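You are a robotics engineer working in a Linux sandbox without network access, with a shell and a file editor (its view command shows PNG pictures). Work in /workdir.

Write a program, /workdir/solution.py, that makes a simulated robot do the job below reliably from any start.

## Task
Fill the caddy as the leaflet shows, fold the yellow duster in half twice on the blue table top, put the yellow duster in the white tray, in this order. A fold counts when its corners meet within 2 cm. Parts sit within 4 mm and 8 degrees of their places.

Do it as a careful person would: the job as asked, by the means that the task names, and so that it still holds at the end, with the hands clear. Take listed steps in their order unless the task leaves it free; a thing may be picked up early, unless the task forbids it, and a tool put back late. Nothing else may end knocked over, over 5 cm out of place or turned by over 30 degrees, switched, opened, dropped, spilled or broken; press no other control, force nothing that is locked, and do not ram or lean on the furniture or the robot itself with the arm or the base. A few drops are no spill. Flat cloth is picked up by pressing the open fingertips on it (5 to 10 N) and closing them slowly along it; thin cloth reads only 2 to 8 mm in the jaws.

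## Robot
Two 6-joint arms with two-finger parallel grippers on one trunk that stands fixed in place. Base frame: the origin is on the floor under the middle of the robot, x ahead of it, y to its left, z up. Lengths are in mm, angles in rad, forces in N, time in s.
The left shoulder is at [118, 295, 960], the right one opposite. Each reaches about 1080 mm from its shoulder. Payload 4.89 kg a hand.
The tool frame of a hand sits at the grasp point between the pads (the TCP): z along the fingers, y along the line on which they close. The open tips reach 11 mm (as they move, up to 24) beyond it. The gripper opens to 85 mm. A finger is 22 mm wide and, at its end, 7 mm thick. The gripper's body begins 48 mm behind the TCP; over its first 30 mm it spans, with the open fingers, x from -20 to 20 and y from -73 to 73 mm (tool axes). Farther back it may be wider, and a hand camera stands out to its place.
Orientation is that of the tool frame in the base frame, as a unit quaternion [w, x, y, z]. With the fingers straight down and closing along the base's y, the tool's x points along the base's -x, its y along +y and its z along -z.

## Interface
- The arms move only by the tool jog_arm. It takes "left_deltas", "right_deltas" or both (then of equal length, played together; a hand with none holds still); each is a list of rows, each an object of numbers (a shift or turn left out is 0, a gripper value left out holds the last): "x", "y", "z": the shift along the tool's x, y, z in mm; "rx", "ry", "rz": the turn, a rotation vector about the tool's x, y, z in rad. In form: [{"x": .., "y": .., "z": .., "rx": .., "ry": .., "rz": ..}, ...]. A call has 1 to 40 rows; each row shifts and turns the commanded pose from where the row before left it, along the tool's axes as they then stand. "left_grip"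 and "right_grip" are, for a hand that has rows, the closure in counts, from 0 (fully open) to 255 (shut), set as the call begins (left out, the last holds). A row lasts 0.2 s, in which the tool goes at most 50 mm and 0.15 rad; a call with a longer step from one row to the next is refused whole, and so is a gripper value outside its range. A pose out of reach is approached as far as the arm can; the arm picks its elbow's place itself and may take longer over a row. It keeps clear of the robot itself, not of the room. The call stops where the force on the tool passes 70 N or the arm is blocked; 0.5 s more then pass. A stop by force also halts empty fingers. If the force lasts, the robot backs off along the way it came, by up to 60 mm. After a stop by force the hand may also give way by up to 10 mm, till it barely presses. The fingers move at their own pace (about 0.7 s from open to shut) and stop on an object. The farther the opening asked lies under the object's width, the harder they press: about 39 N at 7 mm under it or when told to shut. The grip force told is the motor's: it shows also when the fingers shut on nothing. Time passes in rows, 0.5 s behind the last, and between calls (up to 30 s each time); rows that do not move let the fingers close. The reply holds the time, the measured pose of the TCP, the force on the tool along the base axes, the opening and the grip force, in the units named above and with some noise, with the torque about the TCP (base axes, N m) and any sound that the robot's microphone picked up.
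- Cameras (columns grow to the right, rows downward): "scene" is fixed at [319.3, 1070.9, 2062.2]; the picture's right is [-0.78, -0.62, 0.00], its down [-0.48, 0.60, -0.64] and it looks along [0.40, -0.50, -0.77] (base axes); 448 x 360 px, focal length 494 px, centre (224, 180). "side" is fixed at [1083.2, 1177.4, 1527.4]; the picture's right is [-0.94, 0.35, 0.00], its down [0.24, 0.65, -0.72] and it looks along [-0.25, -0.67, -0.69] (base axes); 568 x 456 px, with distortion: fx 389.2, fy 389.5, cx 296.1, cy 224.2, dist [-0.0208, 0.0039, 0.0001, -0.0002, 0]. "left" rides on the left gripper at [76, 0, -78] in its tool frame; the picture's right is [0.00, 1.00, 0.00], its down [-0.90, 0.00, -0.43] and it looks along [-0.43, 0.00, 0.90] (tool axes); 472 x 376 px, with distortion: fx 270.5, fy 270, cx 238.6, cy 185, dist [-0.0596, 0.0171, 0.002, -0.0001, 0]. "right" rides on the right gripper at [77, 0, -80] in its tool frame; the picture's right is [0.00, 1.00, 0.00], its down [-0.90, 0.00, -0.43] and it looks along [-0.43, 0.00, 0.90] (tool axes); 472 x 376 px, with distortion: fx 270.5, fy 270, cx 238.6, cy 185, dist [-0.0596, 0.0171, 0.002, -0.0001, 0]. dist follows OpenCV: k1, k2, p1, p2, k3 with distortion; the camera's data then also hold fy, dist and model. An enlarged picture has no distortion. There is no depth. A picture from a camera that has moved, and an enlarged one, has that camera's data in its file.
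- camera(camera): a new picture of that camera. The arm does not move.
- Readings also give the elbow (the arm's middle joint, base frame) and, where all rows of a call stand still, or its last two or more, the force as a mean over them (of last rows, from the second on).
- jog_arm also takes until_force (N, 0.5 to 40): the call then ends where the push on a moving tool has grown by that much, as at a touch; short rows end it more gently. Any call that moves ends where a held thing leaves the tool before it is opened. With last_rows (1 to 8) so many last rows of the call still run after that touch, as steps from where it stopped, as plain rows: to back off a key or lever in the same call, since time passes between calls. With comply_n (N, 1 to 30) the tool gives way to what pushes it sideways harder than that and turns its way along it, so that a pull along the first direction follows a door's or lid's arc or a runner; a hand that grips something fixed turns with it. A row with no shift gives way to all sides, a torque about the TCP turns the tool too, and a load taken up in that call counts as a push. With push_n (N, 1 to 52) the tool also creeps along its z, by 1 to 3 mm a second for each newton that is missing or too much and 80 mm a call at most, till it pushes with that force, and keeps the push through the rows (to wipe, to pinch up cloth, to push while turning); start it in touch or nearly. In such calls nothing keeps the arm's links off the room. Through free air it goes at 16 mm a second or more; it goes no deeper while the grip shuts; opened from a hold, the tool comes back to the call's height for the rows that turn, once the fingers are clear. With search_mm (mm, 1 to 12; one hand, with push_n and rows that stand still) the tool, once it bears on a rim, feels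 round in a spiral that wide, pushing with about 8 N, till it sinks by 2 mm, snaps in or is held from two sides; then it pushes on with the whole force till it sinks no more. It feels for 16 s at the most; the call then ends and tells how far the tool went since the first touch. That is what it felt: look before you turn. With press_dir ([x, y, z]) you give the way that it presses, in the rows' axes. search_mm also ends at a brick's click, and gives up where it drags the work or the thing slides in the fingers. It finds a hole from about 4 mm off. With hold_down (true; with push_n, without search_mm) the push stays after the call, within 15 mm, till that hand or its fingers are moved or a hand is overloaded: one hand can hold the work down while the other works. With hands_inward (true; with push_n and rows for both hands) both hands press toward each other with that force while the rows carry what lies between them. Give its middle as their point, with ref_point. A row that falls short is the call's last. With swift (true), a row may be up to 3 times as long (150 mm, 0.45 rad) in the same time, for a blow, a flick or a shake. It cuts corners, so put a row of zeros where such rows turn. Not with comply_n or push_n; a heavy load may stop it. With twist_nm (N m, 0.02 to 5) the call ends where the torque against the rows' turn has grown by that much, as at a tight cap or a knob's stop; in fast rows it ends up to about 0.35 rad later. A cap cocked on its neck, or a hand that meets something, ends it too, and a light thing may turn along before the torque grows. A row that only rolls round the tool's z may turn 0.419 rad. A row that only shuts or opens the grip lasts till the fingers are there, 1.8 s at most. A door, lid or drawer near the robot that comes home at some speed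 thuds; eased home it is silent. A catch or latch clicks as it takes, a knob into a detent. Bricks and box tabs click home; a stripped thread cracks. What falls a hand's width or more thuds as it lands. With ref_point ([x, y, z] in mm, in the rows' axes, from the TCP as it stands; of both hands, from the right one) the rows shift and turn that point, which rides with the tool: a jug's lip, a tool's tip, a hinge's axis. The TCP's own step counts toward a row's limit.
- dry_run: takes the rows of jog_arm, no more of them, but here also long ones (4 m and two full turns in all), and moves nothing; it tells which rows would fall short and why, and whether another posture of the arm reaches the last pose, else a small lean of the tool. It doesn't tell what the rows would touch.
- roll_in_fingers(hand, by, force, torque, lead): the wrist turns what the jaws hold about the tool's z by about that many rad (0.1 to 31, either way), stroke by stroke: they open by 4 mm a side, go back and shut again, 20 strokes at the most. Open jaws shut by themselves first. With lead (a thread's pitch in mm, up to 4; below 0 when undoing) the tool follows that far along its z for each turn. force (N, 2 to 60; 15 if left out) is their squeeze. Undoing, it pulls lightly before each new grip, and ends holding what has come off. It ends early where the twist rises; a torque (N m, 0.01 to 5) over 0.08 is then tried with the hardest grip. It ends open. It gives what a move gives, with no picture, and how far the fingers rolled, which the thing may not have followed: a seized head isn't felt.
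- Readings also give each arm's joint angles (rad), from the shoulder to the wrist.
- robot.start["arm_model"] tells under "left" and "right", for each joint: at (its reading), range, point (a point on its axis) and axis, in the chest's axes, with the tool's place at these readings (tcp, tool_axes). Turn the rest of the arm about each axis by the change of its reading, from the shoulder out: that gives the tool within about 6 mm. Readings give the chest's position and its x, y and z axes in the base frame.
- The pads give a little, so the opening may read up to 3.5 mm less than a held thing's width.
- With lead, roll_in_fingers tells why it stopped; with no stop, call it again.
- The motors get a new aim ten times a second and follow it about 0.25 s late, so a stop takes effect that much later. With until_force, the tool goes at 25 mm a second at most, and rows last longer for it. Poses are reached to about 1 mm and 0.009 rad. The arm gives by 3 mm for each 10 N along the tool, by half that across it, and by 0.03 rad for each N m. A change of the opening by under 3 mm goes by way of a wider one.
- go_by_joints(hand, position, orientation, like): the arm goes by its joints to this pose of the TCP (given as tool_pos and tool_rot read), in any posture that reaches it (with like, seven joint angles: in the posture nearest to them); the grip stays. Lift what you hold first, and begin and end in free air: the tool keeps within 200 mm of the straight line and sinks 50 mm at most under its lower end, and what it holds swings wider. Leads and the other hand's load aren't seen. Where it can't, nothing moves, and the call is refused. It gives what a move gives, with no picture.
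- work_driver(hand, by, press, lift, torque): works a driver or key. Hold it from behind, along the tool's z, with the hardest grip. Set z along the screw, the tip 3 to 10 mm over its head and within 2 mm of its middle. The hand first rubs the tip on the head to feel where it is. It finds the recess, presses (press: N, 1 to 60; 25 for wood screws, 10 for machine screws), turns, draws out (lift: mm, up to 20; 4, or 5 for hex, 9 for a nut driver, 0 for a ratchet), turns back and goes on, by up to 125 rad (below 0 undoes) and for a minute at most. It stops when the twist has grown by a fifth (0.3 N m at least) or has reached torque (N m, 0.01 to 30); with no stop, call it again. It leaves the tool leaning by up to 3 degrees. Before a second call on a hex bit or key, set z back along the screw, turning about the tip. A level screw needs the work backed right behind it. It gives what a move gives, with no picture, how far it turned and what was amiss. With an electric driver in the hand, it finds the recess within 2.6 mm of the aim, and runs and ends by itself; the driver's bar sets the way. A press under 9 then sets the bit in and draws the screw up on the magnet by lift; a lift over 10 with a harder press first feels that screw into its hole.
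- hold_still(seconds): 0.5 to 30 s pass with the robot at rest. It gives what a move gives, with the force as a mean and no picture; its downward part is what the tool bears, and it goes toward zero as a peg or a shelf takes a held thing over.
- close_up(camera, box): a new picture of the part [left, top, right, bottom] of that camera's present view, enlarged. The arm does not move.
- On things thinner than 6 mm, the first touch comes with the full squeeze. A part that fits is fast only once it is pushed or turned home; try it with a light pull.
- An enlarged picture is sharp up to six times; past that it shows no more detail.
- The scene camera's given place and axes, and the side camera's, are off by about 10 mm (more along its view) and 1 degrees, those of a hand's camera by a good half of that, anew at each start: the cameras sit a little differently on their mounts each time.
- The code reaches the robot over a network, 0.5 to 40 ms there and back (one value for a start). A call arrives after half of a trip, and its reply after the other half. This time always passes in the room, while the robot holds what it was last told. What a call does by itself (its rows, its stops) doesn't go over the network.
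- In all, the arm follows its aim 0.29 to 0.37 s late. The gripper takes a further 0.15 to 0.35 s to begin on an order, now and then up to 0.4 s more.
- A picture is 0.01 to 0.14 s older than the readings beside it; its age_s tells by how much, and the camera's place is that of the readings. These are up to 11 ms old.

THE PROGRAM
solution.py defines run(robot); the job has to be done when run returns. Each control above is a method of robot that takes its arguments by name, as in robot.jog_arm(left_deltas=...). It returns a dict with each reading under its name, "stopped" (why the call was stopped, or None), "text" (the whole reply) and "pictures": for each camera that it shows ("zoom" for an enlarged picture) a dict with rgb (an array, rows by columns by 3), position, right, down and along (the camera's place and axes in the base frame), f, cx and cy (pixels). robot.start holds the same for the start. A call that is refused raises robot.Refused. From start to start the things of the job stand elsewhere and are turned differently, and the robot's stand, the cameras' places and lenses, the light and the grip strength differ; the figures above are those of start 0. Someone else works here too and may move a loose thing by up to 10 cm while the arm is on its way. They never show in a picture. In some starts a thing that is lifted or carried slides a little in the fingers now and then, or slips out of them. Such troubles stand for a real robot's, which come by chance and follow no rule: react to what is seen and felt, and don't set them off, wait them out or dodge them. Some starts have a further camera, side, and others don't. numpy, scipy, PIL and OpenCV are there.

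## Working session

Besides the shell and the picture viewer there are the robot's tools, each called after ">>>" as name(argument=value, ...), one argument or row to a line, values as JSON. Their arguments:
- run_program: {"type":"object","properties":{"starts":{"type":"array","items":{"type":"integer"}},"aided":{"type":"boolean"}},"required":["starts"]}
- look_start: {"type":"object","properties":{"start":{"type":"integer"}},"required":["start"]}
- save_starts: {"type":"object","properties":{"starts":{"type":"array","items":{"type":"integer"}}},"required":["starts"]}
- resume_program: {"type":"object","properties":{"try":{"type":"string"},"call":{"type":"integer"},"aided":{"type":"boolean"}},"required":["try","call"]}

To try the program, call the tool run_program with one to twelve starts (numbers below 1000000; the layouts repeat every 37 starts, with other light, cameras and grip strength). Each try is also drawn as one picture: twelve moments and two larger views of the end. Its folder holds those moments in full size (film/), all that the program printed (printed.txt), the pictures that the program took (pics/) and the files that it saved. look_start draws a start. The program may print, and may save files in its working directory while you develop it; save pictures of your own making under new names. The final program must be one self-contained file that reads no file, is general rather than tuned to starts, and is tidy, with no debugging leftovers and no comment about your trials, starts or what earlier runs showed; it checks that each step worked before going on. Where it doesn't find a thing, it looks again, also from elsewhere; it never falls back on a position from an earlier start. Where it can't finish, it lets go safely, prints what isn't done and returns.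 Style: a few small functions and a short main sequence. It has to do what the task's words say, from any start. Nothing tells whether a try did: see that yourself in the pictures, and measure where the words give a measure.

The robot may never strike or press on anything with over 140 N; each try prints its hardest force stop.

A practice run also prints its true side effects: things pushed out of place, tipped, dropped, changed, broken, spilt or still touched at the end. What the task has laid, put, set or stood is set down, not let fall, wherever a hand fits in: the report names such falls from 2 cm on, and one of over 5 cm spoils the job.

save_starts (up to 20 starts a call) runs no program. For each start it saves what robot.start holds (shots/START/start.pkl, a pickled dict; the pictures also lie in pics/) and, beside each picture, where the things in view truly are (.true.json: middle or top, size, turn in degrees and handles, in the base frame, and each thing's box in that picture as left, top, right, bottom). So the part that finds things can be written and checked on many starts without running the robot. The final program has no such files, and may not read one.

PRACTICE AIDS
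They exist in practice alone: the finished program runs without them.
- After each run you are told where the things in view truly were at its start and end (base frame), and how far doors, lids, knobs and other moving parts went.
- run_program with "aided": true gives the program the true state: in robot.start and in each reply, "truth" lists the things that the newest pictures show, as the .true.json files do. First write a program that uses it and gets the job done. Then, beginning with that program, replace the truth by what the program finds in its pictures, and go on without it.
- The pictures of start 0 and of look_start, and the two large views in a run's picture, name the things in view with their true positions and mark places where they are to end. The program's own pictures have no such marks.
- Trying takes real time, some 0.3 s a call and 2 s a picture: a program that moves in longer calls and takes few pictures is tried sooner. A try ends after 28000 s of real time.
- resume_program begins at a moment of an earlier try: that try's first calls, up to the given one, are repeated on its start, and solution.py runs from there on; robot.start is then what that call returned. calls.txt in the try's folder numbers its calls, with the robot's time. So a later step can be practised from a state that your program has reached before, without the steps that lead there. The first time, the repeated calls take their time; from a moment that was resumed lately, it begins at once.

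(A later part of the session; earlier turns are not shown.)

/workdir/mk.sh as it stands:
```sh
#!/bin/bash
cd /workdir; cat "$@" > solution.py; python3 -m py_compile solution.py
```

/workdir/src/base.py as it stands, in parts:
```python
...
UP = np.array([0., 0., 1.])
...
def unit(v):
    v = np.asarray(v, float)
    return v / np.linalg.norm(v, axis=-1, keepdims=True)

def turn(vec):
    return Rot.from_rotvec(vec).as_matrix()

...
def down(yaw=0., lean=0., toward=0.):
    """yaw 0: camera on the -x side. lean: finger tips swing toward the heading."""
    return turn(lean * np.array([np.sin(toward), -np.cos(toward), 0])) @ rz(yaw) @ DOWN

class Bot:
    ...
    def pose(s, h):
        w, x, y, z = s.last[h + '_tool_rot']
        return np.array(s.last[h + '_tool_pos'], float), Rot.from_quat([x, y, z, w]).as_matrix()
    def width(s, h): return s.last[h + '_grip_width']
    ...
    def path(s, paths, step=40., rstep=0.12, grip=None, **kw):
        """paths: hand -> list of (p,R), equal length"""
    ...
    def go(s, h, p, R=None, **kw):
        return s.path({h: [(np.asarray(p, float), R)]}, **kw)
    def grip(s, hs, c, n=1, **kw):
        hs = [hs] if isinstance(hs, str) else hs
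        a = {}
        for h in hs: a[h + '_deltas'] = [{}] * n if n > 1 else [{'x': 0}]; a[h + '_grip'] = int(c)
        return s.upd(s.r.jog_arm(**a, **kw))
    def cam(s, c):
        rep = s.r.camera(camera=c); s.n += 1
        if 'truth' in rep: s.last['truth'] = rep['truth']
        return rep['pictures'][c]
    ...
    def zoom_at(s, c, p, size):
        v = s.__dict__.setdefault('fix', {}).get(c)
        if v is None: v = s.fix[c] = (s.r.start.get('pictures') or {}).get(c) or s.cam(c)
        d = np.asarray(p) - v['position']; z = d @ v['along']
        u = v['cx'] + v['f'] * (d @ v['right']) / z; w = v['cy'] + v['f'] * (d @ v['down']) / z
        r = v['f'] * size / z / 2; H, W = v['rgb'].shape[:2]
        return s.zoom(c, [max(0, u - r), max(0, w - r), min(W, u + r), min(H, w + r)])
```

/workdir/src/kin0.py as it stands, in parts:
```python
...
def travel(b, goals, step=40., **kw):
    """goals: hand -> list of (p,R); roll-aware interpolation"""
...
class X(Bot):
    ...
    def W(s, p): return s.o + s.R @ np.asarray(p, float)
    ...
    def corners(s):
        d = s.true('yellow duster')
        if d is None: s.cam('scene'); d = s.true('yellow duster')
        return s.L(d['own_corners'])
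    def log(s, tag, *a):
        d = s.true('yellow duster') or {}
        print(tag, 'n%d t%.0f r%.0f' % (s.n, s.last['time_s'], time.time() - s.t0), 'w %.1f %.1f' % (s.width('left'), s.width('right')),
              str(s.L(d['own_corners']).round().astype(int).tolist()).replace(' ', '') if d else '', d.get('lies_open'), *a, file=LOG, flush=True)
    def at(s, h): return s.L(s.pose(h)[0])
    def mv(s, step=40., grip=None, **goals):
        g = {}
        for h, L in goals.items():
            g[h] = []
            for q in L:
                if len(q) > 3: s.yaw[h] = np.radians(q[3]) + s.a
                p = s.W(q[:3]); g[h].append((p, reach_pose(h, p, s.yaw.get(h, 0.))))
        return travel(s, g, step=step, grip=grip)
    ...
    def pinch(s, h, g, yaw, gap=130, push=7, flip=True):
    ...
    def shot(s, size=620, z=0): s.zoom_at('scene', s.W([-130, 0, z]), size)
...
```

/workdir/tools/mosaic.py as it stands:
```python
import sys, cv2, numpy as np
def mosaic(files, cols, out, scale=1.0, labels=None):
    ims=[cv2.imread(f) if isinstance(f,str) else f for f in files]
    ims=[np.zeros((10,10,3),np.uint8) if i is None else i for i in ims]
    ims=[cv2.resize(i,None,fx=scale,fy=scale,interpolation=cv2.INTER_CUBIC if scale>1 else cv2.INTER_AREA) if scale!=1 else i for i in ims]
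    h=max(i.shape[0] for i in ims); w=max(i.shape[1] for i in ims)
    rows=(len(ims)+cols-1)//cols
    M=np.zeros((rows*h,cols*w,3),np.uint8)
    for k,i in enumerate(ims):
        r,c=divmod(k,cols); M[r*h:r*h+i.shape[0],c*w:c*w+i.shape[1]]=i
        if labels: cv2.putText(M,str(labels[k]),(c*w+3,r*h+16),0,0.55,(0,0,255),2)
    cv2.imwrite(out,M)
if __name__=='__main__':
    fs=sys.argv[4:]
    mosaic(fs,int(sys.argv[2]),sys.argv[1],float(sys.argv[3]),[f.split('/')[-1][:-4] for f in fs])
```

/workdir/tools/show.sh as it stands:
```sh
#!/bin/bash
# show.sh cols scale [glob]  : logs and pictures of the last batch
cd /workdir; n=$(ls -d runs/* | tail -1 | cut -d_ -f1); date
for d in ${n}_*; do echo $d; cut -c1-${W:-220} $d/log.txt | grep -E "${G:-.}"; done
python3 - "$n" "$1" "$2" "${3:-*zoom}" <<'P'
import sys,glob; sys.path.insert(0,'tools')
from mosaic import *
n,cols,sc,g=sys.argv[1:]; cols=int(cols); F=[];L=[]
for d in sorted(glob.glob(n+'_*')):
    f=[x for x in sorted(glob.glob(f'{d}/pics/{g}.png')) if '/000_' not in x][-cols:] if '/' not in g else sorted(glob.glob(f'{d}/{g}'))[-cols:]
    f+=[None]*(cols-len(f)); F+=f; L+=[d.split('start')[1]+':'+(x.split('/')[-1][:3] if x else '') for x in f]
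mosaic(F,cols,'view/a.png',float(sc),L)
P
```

```bash
cd /workdir; tools/show.sh 5 .8 '*'; tail -3 $(ls -d runs/* | tail -1)/calls.txt
```

```text
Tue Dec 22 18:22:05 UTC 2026
runs/009_start20
start n0 t62 r0 w 42.2 41.8 [[-135,-6,1],[-54,-205,19],[-291,4,2],[-94,168,56]] 0.49
pinched n9 t84 r71 w 2.7 2.5 [[-137,-12,1],[-111,-199,19],[-291,4,79],[-113,159,37]] 0.45 {'left': np.float64(0.0), 'right': np.float64(1.9513027039072615)}
hang n11 t92 r114 w 2.0 2.5 [[-326,-153,44],[-301,-137,363],[-302,104,350],[-269,143,42]] 0.07
down n17 t103 r152 w 2.2 4.4 [[-273,-173,1],[7,-156,21],[-4,121,11],[-240,154,1]] 0.86
free n23 t110 r176 w 41.9 41.6 [[-271,-175,1],[53,-170,15],[54,153,14],[-240,153,1]] 0.94
52 107.2 s jog_arm
53 110.5 s jog_arm
54 110.5 s camera
```

View /workdir/view/a.png

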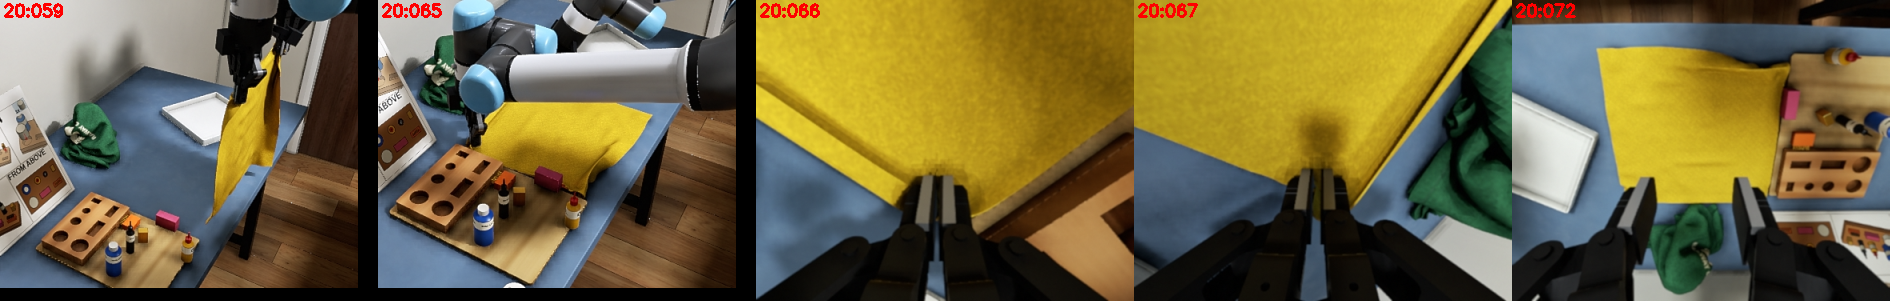

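```bash
cd /workdir
cat > exp.py <<'E'
def run(robot):
    b=X(robot); A,B='left','right'
    C=b.corners(); b.log('start')
    u=unit([1,-1,0]); b.pinch(A,C[3]+u*20,np.arctan2(u[1],u[0])); b.mv(**{A:[(-262,132,45)]})
    u=unit([1,1,0]); b.pinch(B,C[0]+u*20,np.arctan2(u[1],u[0])); b.log('pinched',b.yaw); b.cam(B)
    b.mv(15,**{A:[(-290,125,45)],B:[(-290,-172,45)]}); b.log('pulled')
    C=b.corners()
    s0={A:b.at(A),B:b.at(B)}; e={A:C[2]+[-14,-14,0],B:C[1]+[-14,14,0]}
    P={h:[tuple(np.r_[(s0[h]+t*(e[h]-s0[h]))[:2],z]) for t,z in ((.15,85),(.35,125),(.55,130),(.8,85),(1,33))] for h in (A,B)}
    b.mv(20,**P); b.log('over',b.at(A).round(),b.at(B).round()); b.cam(A); b.cam(B)
    b.grip([A,B],130); b.log('open'); b.mv(**{h:[tuple(b.at(h)+[0,0,100])] for h in (A,B)}); b.mv(**{A:[(-150,0,330,0)],B:[(-420,-330,330)]}); b.log('free'); b.cam(A)
    # second fold, one hand, from +y to -y
    C=b.corners(); x=(C[2][0]+C[3][0])/2-82; ya=(C[2][1]+C[3][1])/2; yb=(C[0][1]+C[1][1])/2
    b.pinch(A,[x,ya-14],np.pi/2*0); b.log('pinch2'); b.cam(A)
    b.mv(20,**{A:[(x,ya-14+t*(yb-ya+28),z) for t,z in ((.15,80),(.35,120))]}); b.log('mid'); b.shot(500)
    b.mv(20,**{A:[(x,ya-14+t*(yb-ya+28),z) for t,z in ((.55,130),(.8,85),(1,36))]}); b.log('over'); b.cam(A)
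    b.grip(A,130); b.mv(**{A:[tuple(b.at(A)+[0,0,100]),(-150,-50,280,0)]}); b.log('free'); b.cam(A)
E
./mk.sh src/base.py src/kin0.py exp.py
```

```text
(no output)
```

>>> resume_program(
  try="runs/009_start20",
  call=54,
  aided=true,
)

```text
start 20: the program ran to its end; ended at 166 s after 31 calls; force stops 0; side effects: none; picture: runs/010_start20/film.png
truly, at the start (base frame, mm): cleaner bottle middle [780.0, 592.0, 788.0], turned -90.0 degrees; oil bottle middle [666.0, 479.0, 788.0], turned 108.0 degrees; graphite tube middle [780.0, 525.0, 794.0], turned -90.0 degrees; wheel gauge middle [772.0, 483.0, 766.0], turned -57.0 degrees; grease pot middle [669.0, 350.0, 757.0], turned 162.0 degrees; abrasive block middle [748.0, 412.0, 765.0], turned -179.0 degrees; wheel brush middle [815.0, 450.0, 767.0], turned 92.0 degrees; yellow duster middle [773.0, 195.0, 758.0], its own corners [[815.0, 220.0, 741.0], [860.0, 153.0, 763.0], [691.0, 191.0, 741.0], [704.0, 284.0, 741.0]], 23% lying open; blue table top top [930.0, 250.0, 740.0], turned -90.0 degrees; white tray inside top [854.0, -81.0, 744.0], turned -119.0 degrees; white tray middle [854.0, -81.0, 751.0], turned -119.0 degrees; track rubber middle [390.0, 870.0, 760.0], turned 15.0 degrees; small parts board middle [815.0, 520.0, 744.0], turned -90.0 degrees
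truly, at the end (base frame, mm): cleaner bottle middle [780.0, 592.0, 788.0], turned -90.0 degrees; oil bottle middle [666.0, 479.0, 788.0], turned 108.0 degrees; graphite tube middle [780.0, 525.0, 794.0], turned -90.0 degrees; wheel gauge middle [772.0, 483.0, 766.0], turned -58.0 degrees; grease pot middle [671.0, 675.0, 757.0], turned 162.0 degrees; abrasive block middle [766.0, 303.0, 751.0], turned -159.0 degrees; wheel brush middle [824.0, 455.0, 757.0], turned 91.0 degrees; yellow duster middle [869.0, 201.0, 746.0], its own corners [[970.0, 54.0, 758.0], [957.0, 48.0, 753.0], [962.0, 378.0, 749.0], [716.0, 241.0, 743.0]], 54% lying open; blue table top top [930.0, 250.0, 740.0], turned -90.0 degrees; white tray inside top [860.0, -99.0, 744.0], turned -119.0 degrees; green t-shirt middle [1099.0, 220.0, 775.0], its own corners (two of the hem, then the upper outer ends) [[1018.0, 225.0, 742.0], [1094.0, 243.0, 741.0], [1115.0, 122.0, 741.0], [1038.0, 293.0, 743.0]], the middle of its top edge [1191.0, 167.0, 742.0], 18% lying open; white tray middle [860.0, -99.0, 751.0], turned -119.0 degrees; small parts board middle [815.0, 520.0, 744.0], turned -90.0 degrees; track care caddy middle [898.0, 520.0, 760.0], turned -90.0 degrees
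  stopped: 24 stopped in row 3 (left hand): the held thing left the tool; the commanded pose is now the
```

```bash
cd /workdir; tools/show.sh 8 .8 '*' ; d=$(ls -d runs/* | tail -1); python3 tools/mosaic.py view/a.png 4 .9 $(ls $d/pics/*.png | tail -8)
```

```text
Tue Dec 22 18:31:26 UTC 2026
runs/010_start20
start n0 t110 r0 w 42.2 41.8 [[-271,-175,1],[53,-170,15],[54,153,14],[-240,153,1]] 0.94
pinched n9 t134 r81 w 0.0 3.0 [[-272,-176,15],[45,-176,14],[52,151,13],[-246,137,1]] 0.92 {'left': np.float64(-0.7853981633974483), 'right': np.float64(0.7853981633974483)}
pulled n11 t135 r90 w 0.0 3.0 [[-307,-189,31],[8,-200,12],[44,122,13],[-256,124,1]] 0.91
over n12 t141 r123 w 0.0 3.0 [[-16,-198,15],[26,-201,15],[39,126,1],[-225,0,3]] 0.57 [ 31. 108.  30.] [  -6. -186.   33.]
open n15 t142 r134 w 41.5 41.7 [[15,-192,38],[26,-201,14],[39,125,9],[-225,0,3]] 0.56
free n17 t147 r144 w 41.5 41.7 [[38,-196,16],[27,-202,13],[39,125,9],[-225,0,3]] 0.57
pinch2 n22 t158 r183 w 4.4 41.7 [[40,-196,18],[27,-202,13],[33,127,9],[-214,-9,4]] 0.54
mid n24 t159 r188 w 0.0 41.7 [[40,-196,18],[27,-202,13],[32,128,9],[-214,-9,3]] 0.54
over n27 t162 r196 w 0.0 41.7 [[40,-196,18],[27,-202,13],[32,128,9],[-214,-9,3]] 0.54
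free n30 t166 r201 w 41.8 41.7 [[40,-196,18],[27,-202,13],[32,128,9],[-214,-9,3]] 0.54
```

View /workdir/view/a.png

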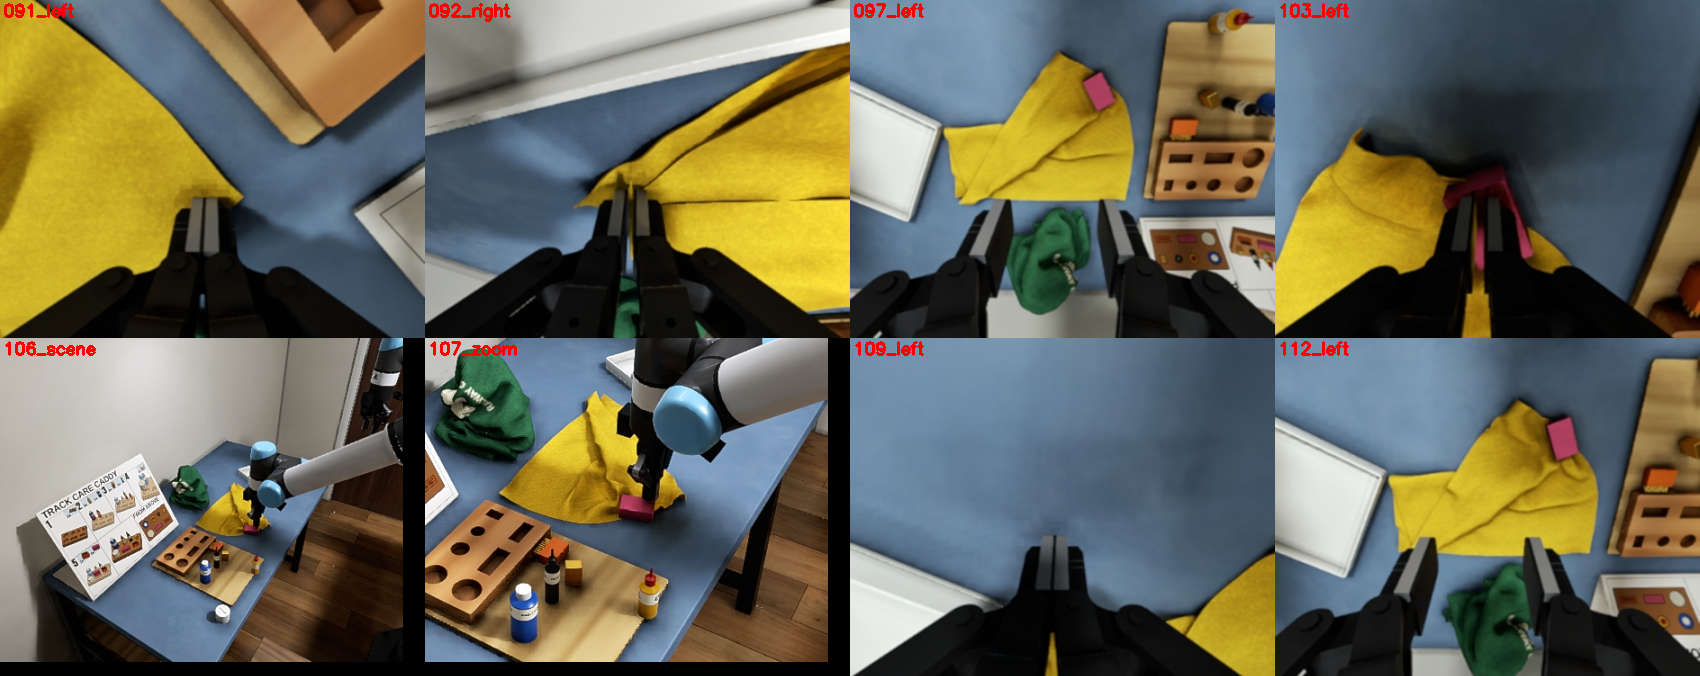

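```bash
cd /workdir
cat > exp.py <<'E'
def look(b,h,target,dist,yaw,pitch,size=None):
    """camera at dist from target, ray leaning pitch from vertical along yaw; target on picture row ~130"""
    ray=turn(pitch*np.array([np.sin(yaw),-np.cos(yaw),0]))@-UP
    R=down(yaw,pitch-np.radians(14),yaw)
    p=np.asarray(target)-ray*dist-R@np.array([76,0,-78])
    travel(b,{h:[(p,R)]}); b.grip(h,0,n=2)
    if size: b.zoom_at(h,target,size)
def run(robot):
    b=X(robot); h='left'
    for yaw,pitch in ((0,0),(1.2,.35),(-1.2,.35),(0,.5)):
        look(b,h,b.W([-32,270,31]),290,yaw,pitch,230)
    for n in ['cleaner bottle','oil bottle','graphite tube','wheel gauge','grease pot','abrasive block','wheel brush']:
        look(b,h,b.T[n]['centre'],260,0,.75,105 if b.T[n]['size'][2]>50 else 70)
    # gripper seen by the other hand
    travel(b,{'right':[(np.array([560,-100,1060.]),down(0))]}); b.go('right',[560,-100,1060.],down(0))
    R=down(-np.pi/2,np.radians(65),-np.pi/2)
    travel(b,{h:[(np.array([450,330,1150.]),down(-1.)),(np.array([560,350,1100.]),R)]}); b.grip(h,0,n=2)
    out=[]
    for yaw,g,size in ((0,0,300),(np.pi/2,0,240),(np.pi/2,130,240),(np.pi/2,255,240)):
        travel(b,{'right':[(np.array([560,-100,1060.]),down(yaw))]},grip=g); b.grip('right',g,n=5)
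        v=b.zoom_at(h,[560,-100,1140],size); out.append((v,b.pose('right'),b.width('right')))
    pickle.dump(out,open('grip.pkl','wb'))
E
./mk.sh src/base.py src/kin0.py exp.py
```

```text
(no output)
```

>>> run_program(
  starts=[34],
  aided=true,
)

```text
start 34: the program crashed; ended at 55 s after 40 calls; force stops 0; side effects: none; picture: runs/011_start34/film.png
truly, at the start (base frame, mm): cleaner bottle middle [730.0, 492.0, 788.0], turned -90.0 degrees; oil bottle middle [802.0, 193.0, 779.0], turned -23.0 degrees; graphite tube middle [730.0, 425.0, 794.0], turned -90.0 degrees; wheel gauge middle [738.0, 249.0, 757.0], turned -38.0 degrees; grease pot middle [746.0, 364.0, 766.0], turned 69.0 degrees; abrasive block middle [645.0, 411.0, 765.0], turned -15.0 degrees; wheel brush middle [676.0, 233.0, 758.0], turned 60.0 degrees; yellow duster middle [723.0, 95.0, 758.0], its own corners [[765.0, 120.0, 741.0], [810.0, 53.0, 763.0], [641.0, 91.0, 741.0], [654.0, 184.0, 741.0]], 23% lying open; blue table top top [880.0, 150.0, 740.0], turned -90.0 degrees; white tray inside top [803.0, -287.0, 744.0], turned -82.0 degrees; small parts board middle [765.0, 420.0, 744.0], turned -90.0 degrees; track care caddy middle [848.0, 420.0, 760.0], turned -90.0 degrees
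truly, at the end (base frame, mm): cleaner bottle middle [730.0, 492.0, 788.0], turned -90.0 degrees; oil bottle middle [802.0, 193.0, 779.0], turned -23.0 degrees; graphite tube middle [730.0, 425.0, 794.0], turned -90.0 degrees; wheel gauge middle [738.0, 249.0, 757.0], turned -38.0 degrees; grease pot middle [746.0, 364.0, 766.0], turned 69.0 degrees; abrasive block middle [645.0, 411.0, 765.0], turned -15.0 degrees; wheel brush middle [676.0, 233.0, 758.0], turned 60.0 degrees; yellow duster middle [723.0, 95.0, 758.0], its own corners [[765.0, 120.0, 741.0], [810.0, 53.0, 763.0], [641.0, 91.0, 741.0], [654.0, 184.0, 741.0]], 23% lying open; blue table top top [880.0, 150.0, 740.0], turned -90.0 degrees; white tray inside top [803.0, -287.0, 744.0], turned -82.0 degrees; small parts board middle [765.0, 420.0, 744.0], turned -90.0 degrees; white tray middle [803.0, -287.0, 751.0], turned -82.0 degrees; track care caddy middle [848.0, 420.0, 760.0], turned -90.0 degrees
Traceback (most recent call last):
  File "solution.py", line 202, in run
    v=b.zoom_at(h,[560,-100,1140],size); out.append((v,b.pose('right'),b.width('right')))
  File "solution.py", line 82, in zoom_at
    return s.zoom(c, [max(0, u - r), max(0, w - r), min(W, u + r), min(H, w + r)])
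           ~~~~~~^^^^^^^^^^^^^^^^^^^^^^^^^^^^^^^^^^^^^^^^^^^^^^^^^^^^^^^^^^^^^^^^^
  File "solution.py", line 70, in zoom
    rep = s.r.close_up(camera=c, box=[float(b) for b in box]); s.n += 1
Refused: 450.8175206057467 is not a number from 0 to 376
```

```bash
cd /workdir; d=$(ls -d runs/* | tail -1); python3 tools/mosaic.py view/a.png 4 1 $(ls $d/pics/*zoom.png | head -11)
```

```text
(no output)
```

View /workdir/view/a.png

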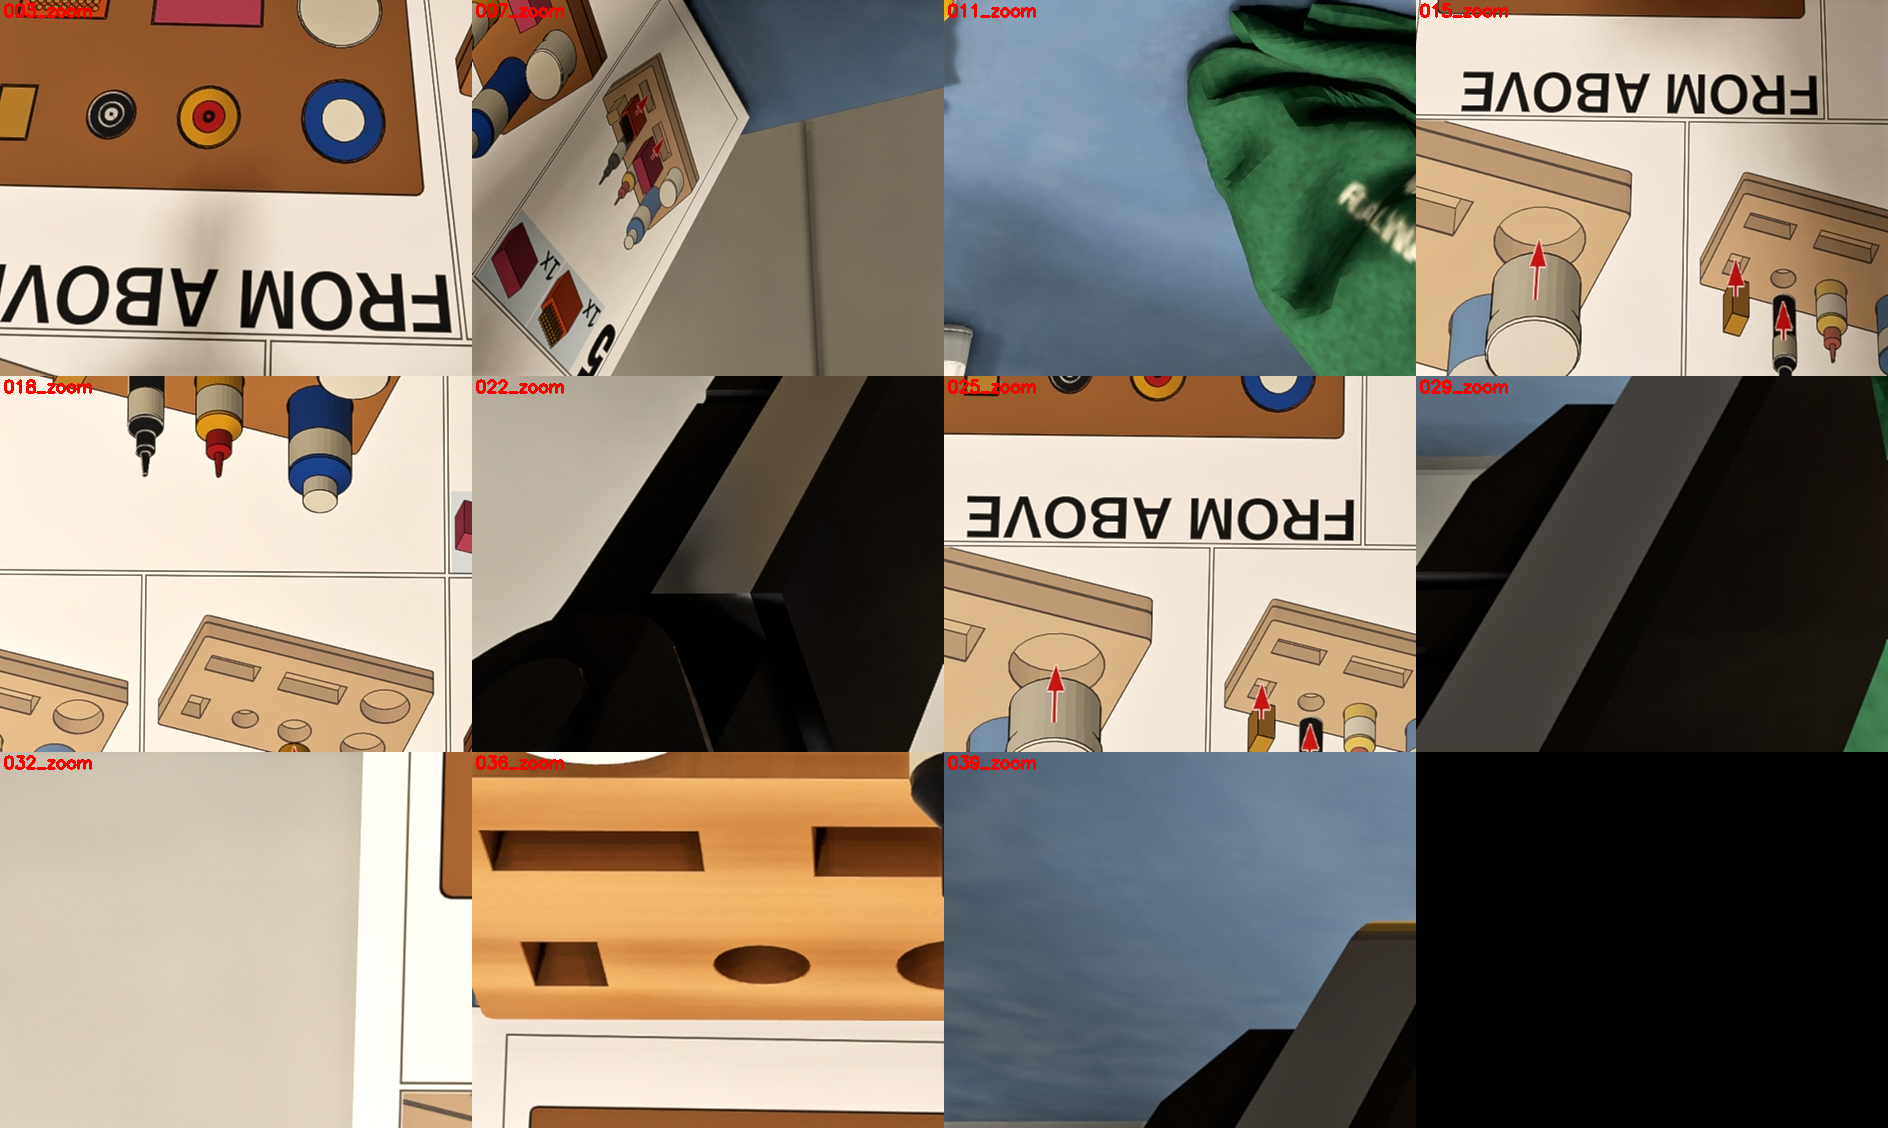

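```bash
cd /workdir; python3 - <<'E'
s=open('src/base.py').read()
s=s.replace("        d = np.asarray(p) - v['position']; z","""        if c in ('left', 'right'):
            q, R = s.pose(c); v = dict(v, position=q + R @ [76, 0, -78], right=R[:, 1], down=R @ [-.9027, 0, -.4303], along=R @ [-.4303, 0, .9027])
        d = np.asarray(p) - v['position']; z""")
open('src/base.py','w').write(s)
E
./mk.sh src/base.py src/kin0.py exp.py
```

```text
(no output)
```

>>> run_program(
  starts=[34],
  aided=true,
)

```text
start 34: the program ran to its end; ended at 67 s after 49 calls; force stops 0; side effects: none; picture: runs/012_start34/film.png
truly, at the start (base frame, mm): cleaner bottle middle [730.0, 492.0, 788.0], turned -90.0 degrees; oil bottle middle [802.0, 193.0, 779.0], turned -23.0 degrees; graphite tube middle [730.0, 425.0, 794.0], turned -90.0 degrees; wheel gauge middle [738.0, 249.0, 757.0], turned -38.0 degrees; grease pot middle [746.0, 364.0, 766.0], turned 69.0 degrees; abrasive block middle [645.0, 411.0, 765.0], turned -15.0 degrees; wheel brush middle [676.0, 233.0, 758.0], turned 60.0 degrees; yellow duster middle [723.0, 95.0, 758.0], its own corners [[765.0, 120.0, 741.0], [810.0, 53.0, 763.0], [641.0, 91.0, 741.0], [654.0, 184.0, 741.0]], 23% lying open; blue table top top [880.0, 150.0, 740.0], turned -90.0 degrees; white tray inside top [803.0, -287.0, 744.0], turned -82.0 degrees; small parts board middle [765.0, 420.0, 744.0], turned -90.0 degrees; track care caddy middle [848.0, 420.0, 760.0], turned -90.0 degrees
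truly, at the end (base frame, mm): cleaner bottle middle [730.0, 492.0, 788.0], turned -90.0 degrees; oil bottle middle [802.0, 193.0, 779.0], turned -23.0 degrees; graphite tube middle [730.0, 425.0, 794.0], turned -90.0 degrees; wheel gauge middle [738.0, 249.0, 757.0], turned -38.0 degrees; grease pot middle [746.0, 364.0, 766.0], turned 69.0 degrees; abrasive block middle [645.0, 411.0, 765.0], turned -15.0 degrees; wheel brush middle [676.0, 233.0, 758.0], turned 60.0 degrees; yellow duster middle [723.0, 95.0, 758.0], its own corners [[765.0, 120.0, 741.0], [810.0, 53.0, 763.0], [641.0, 91.0, 741.0], [654.0, 184.0, 741.0]], 23% lying open; blue table top top [880.0, 150.0, 740.0], turned -90.0 degrees; white tray inside top [803.0, -287.0, 744.0], turned -82.0 degrees; small parts board middle [765.0, 420.0, 744.0], turned -90.0 degrees; white tray middle [803.0, -287.0, 751.0], turned -82.0 degrees; track care caddy middle [848.0, 420.0, 760.0], turned -90.0 degrees
```

```bash
cd /workdir; d=$(ls -d runs/* | tail -1); python3 tools/mosaic.py view/a.png 4 1 $(ls $d/pics/*zoom.png)
```

```text
(no output)
```

View /workdir/view/a.png

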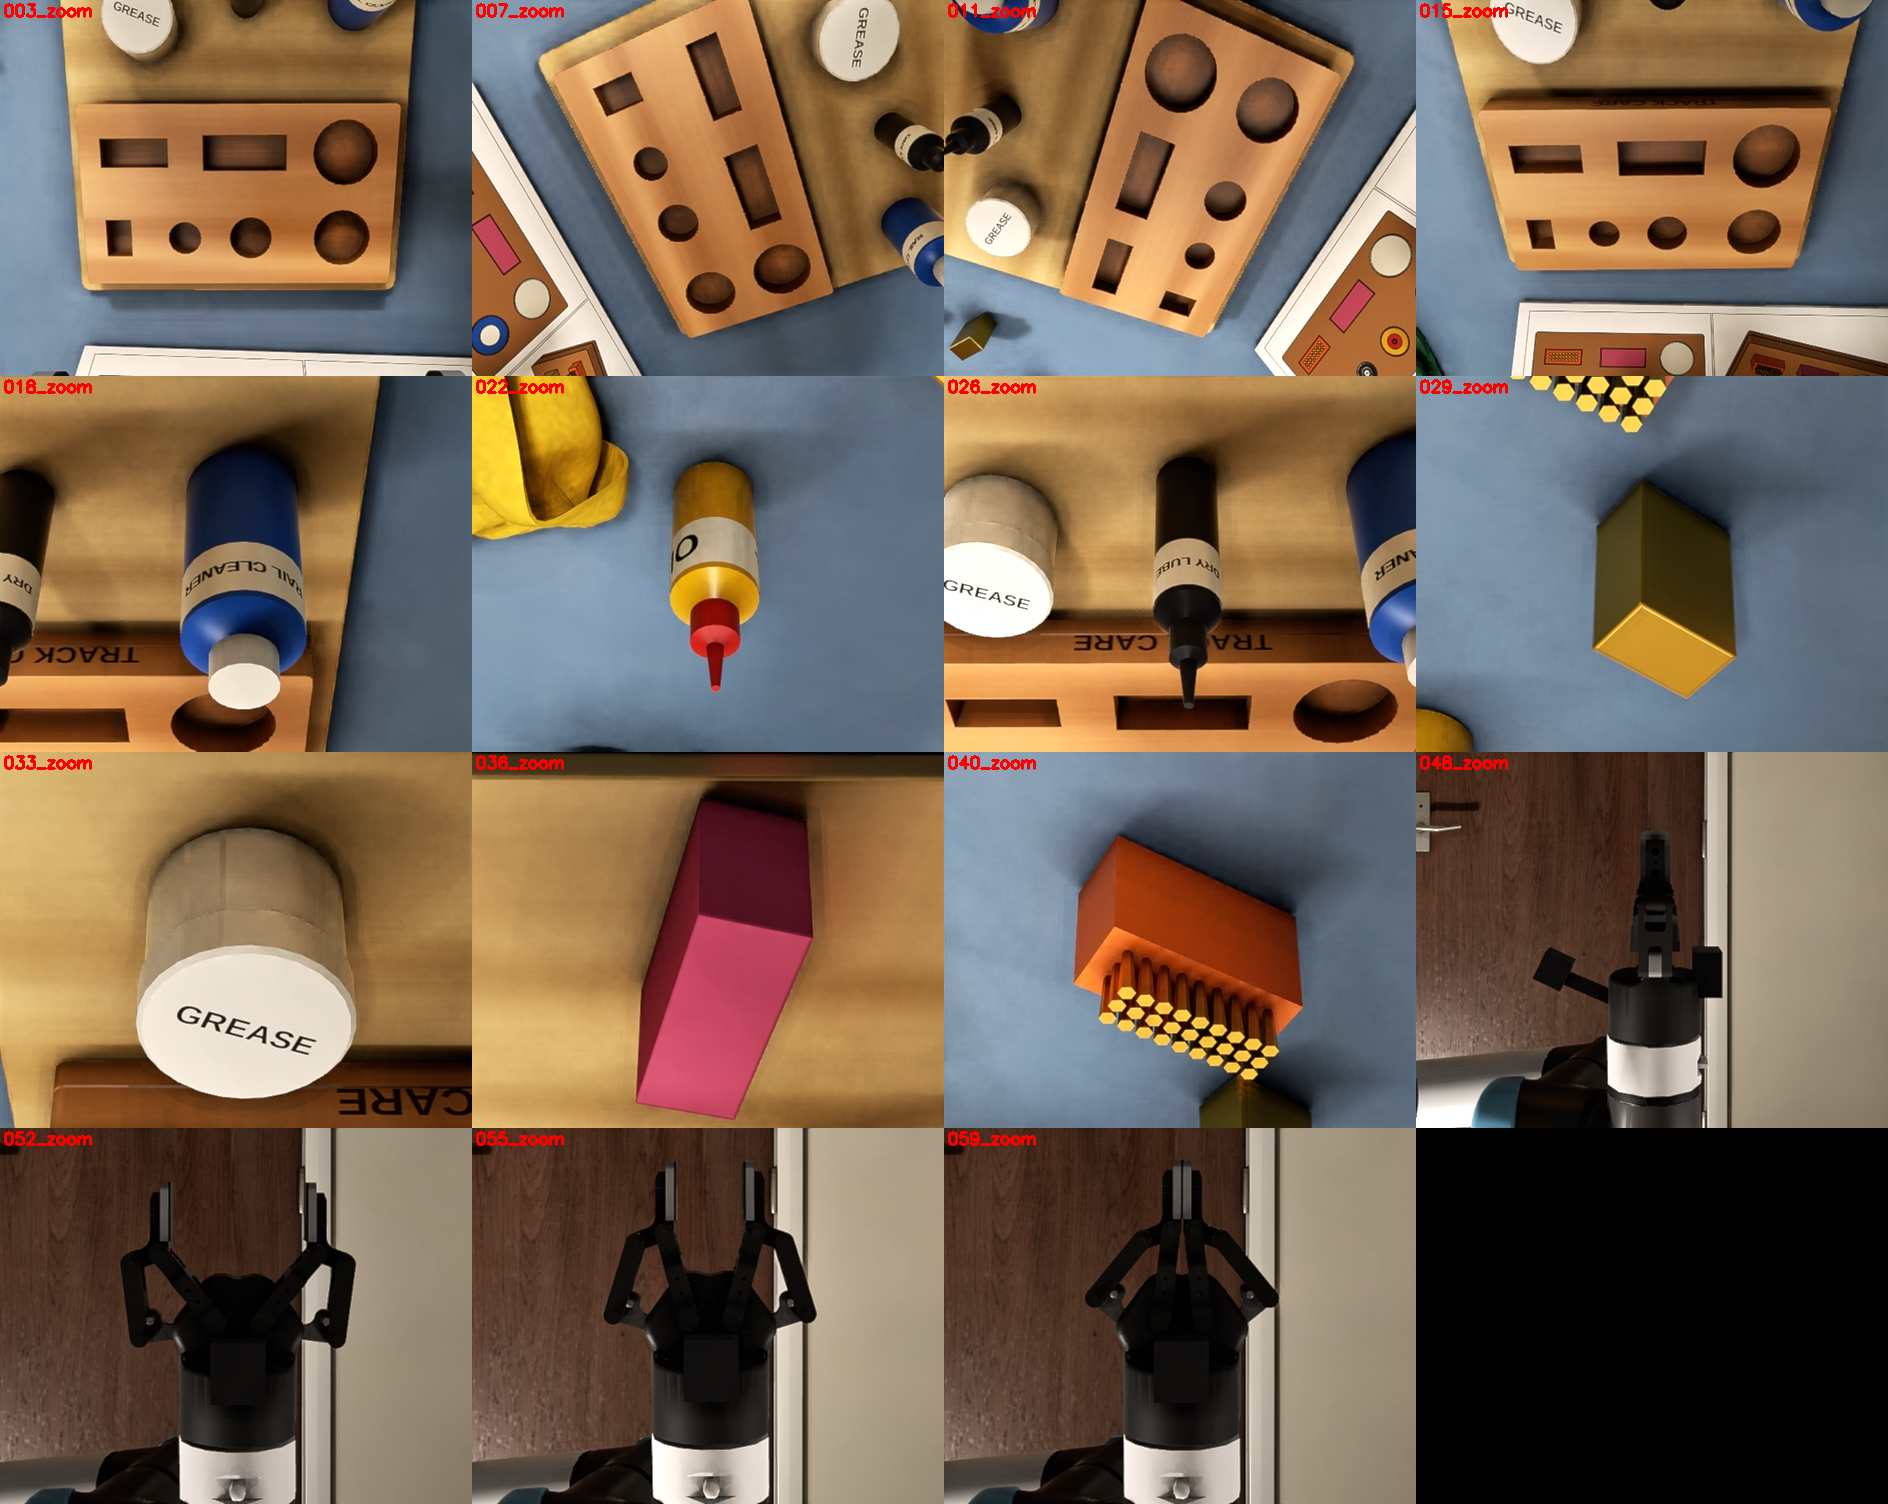

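```bash
cd /workdir; cat > tools/meas.py <<'E'
import sys,json,pickle,glob; sys.path.insert(0,'tools')
import numpy as np, cv2
from mosaic import mosaic
def load(f):
    v=json.load(open(f[:-4]+'.json')); v['rgb']=cv2.imread(f)[:,:,::-1].copy(); return v
def proj(v,P):
    d=P-np.array(v['position']); z=d@np.array(v['along'])
    return np.stack([v['cx']+v['f']*(d@np.array(v['right']))/z, v['cy']+v['f']*(d@np.array(v['down']))/z],-1)
def rect(v,o,ex,ey,xr,yr,s,grid=10,gain=1,pr=proj):
    X,Y=np.meshgrid(np.arange(xr[0],xr[1],1/s),np.arange(yr[0],yr[1],1/s))
    uv=pr(v,o+X[...,None]*ex+Y[...,None]*ey).astype(np.float32)
    im=cv2.remap((v['rgb'] if isinstance(v,dict) else v.rgb)[:,:,::-1].copy(),uv[...,0],uv[...,1],cv2.INTER_CUBIC)
    im=(255*(im/255.)**(1/gain)).astype(np.uint8)
    if grid:
        ov=im.copy()
        for x in range(int(np.ceil(xr[0]/grid))*grid,xr[1],grid):
            cv2.line(ov,(int((x-xr[0])*s),0),(int((x-xr[0])*s),9999),(0,255,0) if x%50==0 else (255,255,0),1)
        for y in range(int(np.ceil(yr[0]/grid))*grid,yr[1],grid):
            cv2.line(ov,(0,int((y-yr[0])*s)),(9999,int((y-yr[0])*s)),(0,255,0) if y%50==0 else (255,255,0),1)
        im=cv2.addWeighted(im,.7,ov,.3,0)
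        for x in range(int(np.ceil(xr[0]/50))*50,xr[1],50): cv2.putText(im,str(x),(int((x-xr[0])*s),12),0,.45,(0,0,255),1)
        for y in range(int(np.ceil(yr[0]/50))*50,yr[1],50): cv2.putText(im,str(y),(0,int((y-yr[0])*s)),0,.45,(0,0,255),1)
    return im
E
python3 - <<'E'
import sys; sys.path.insert(0,'tools')
from meas import *
G=pickle.load(open('runs/012_start34/grip.pkl','rb')); ims=[]
for k,(v,(p,R),w) in enumerate(G):
    print(w)
    ims.append(rect(v,p,R[:,0] if k==0 else R[:,1],R[:,2],(-85,105) if k==0 else (-85,85),(-170,35),2.6,gain=2.2))
mosaic(ims,4,'view/a.png')
v=load('runs/012_start34/pics/003_zoom.png')
cv2.imwrite('view/b.png',rect(v,np.array([848,420,771.]),np.array([0,1,0]),np.array([1,0,0]),(-115,115),(-70,80),4))
E
```

```text
84.9
84.9
41.9
0.0
```

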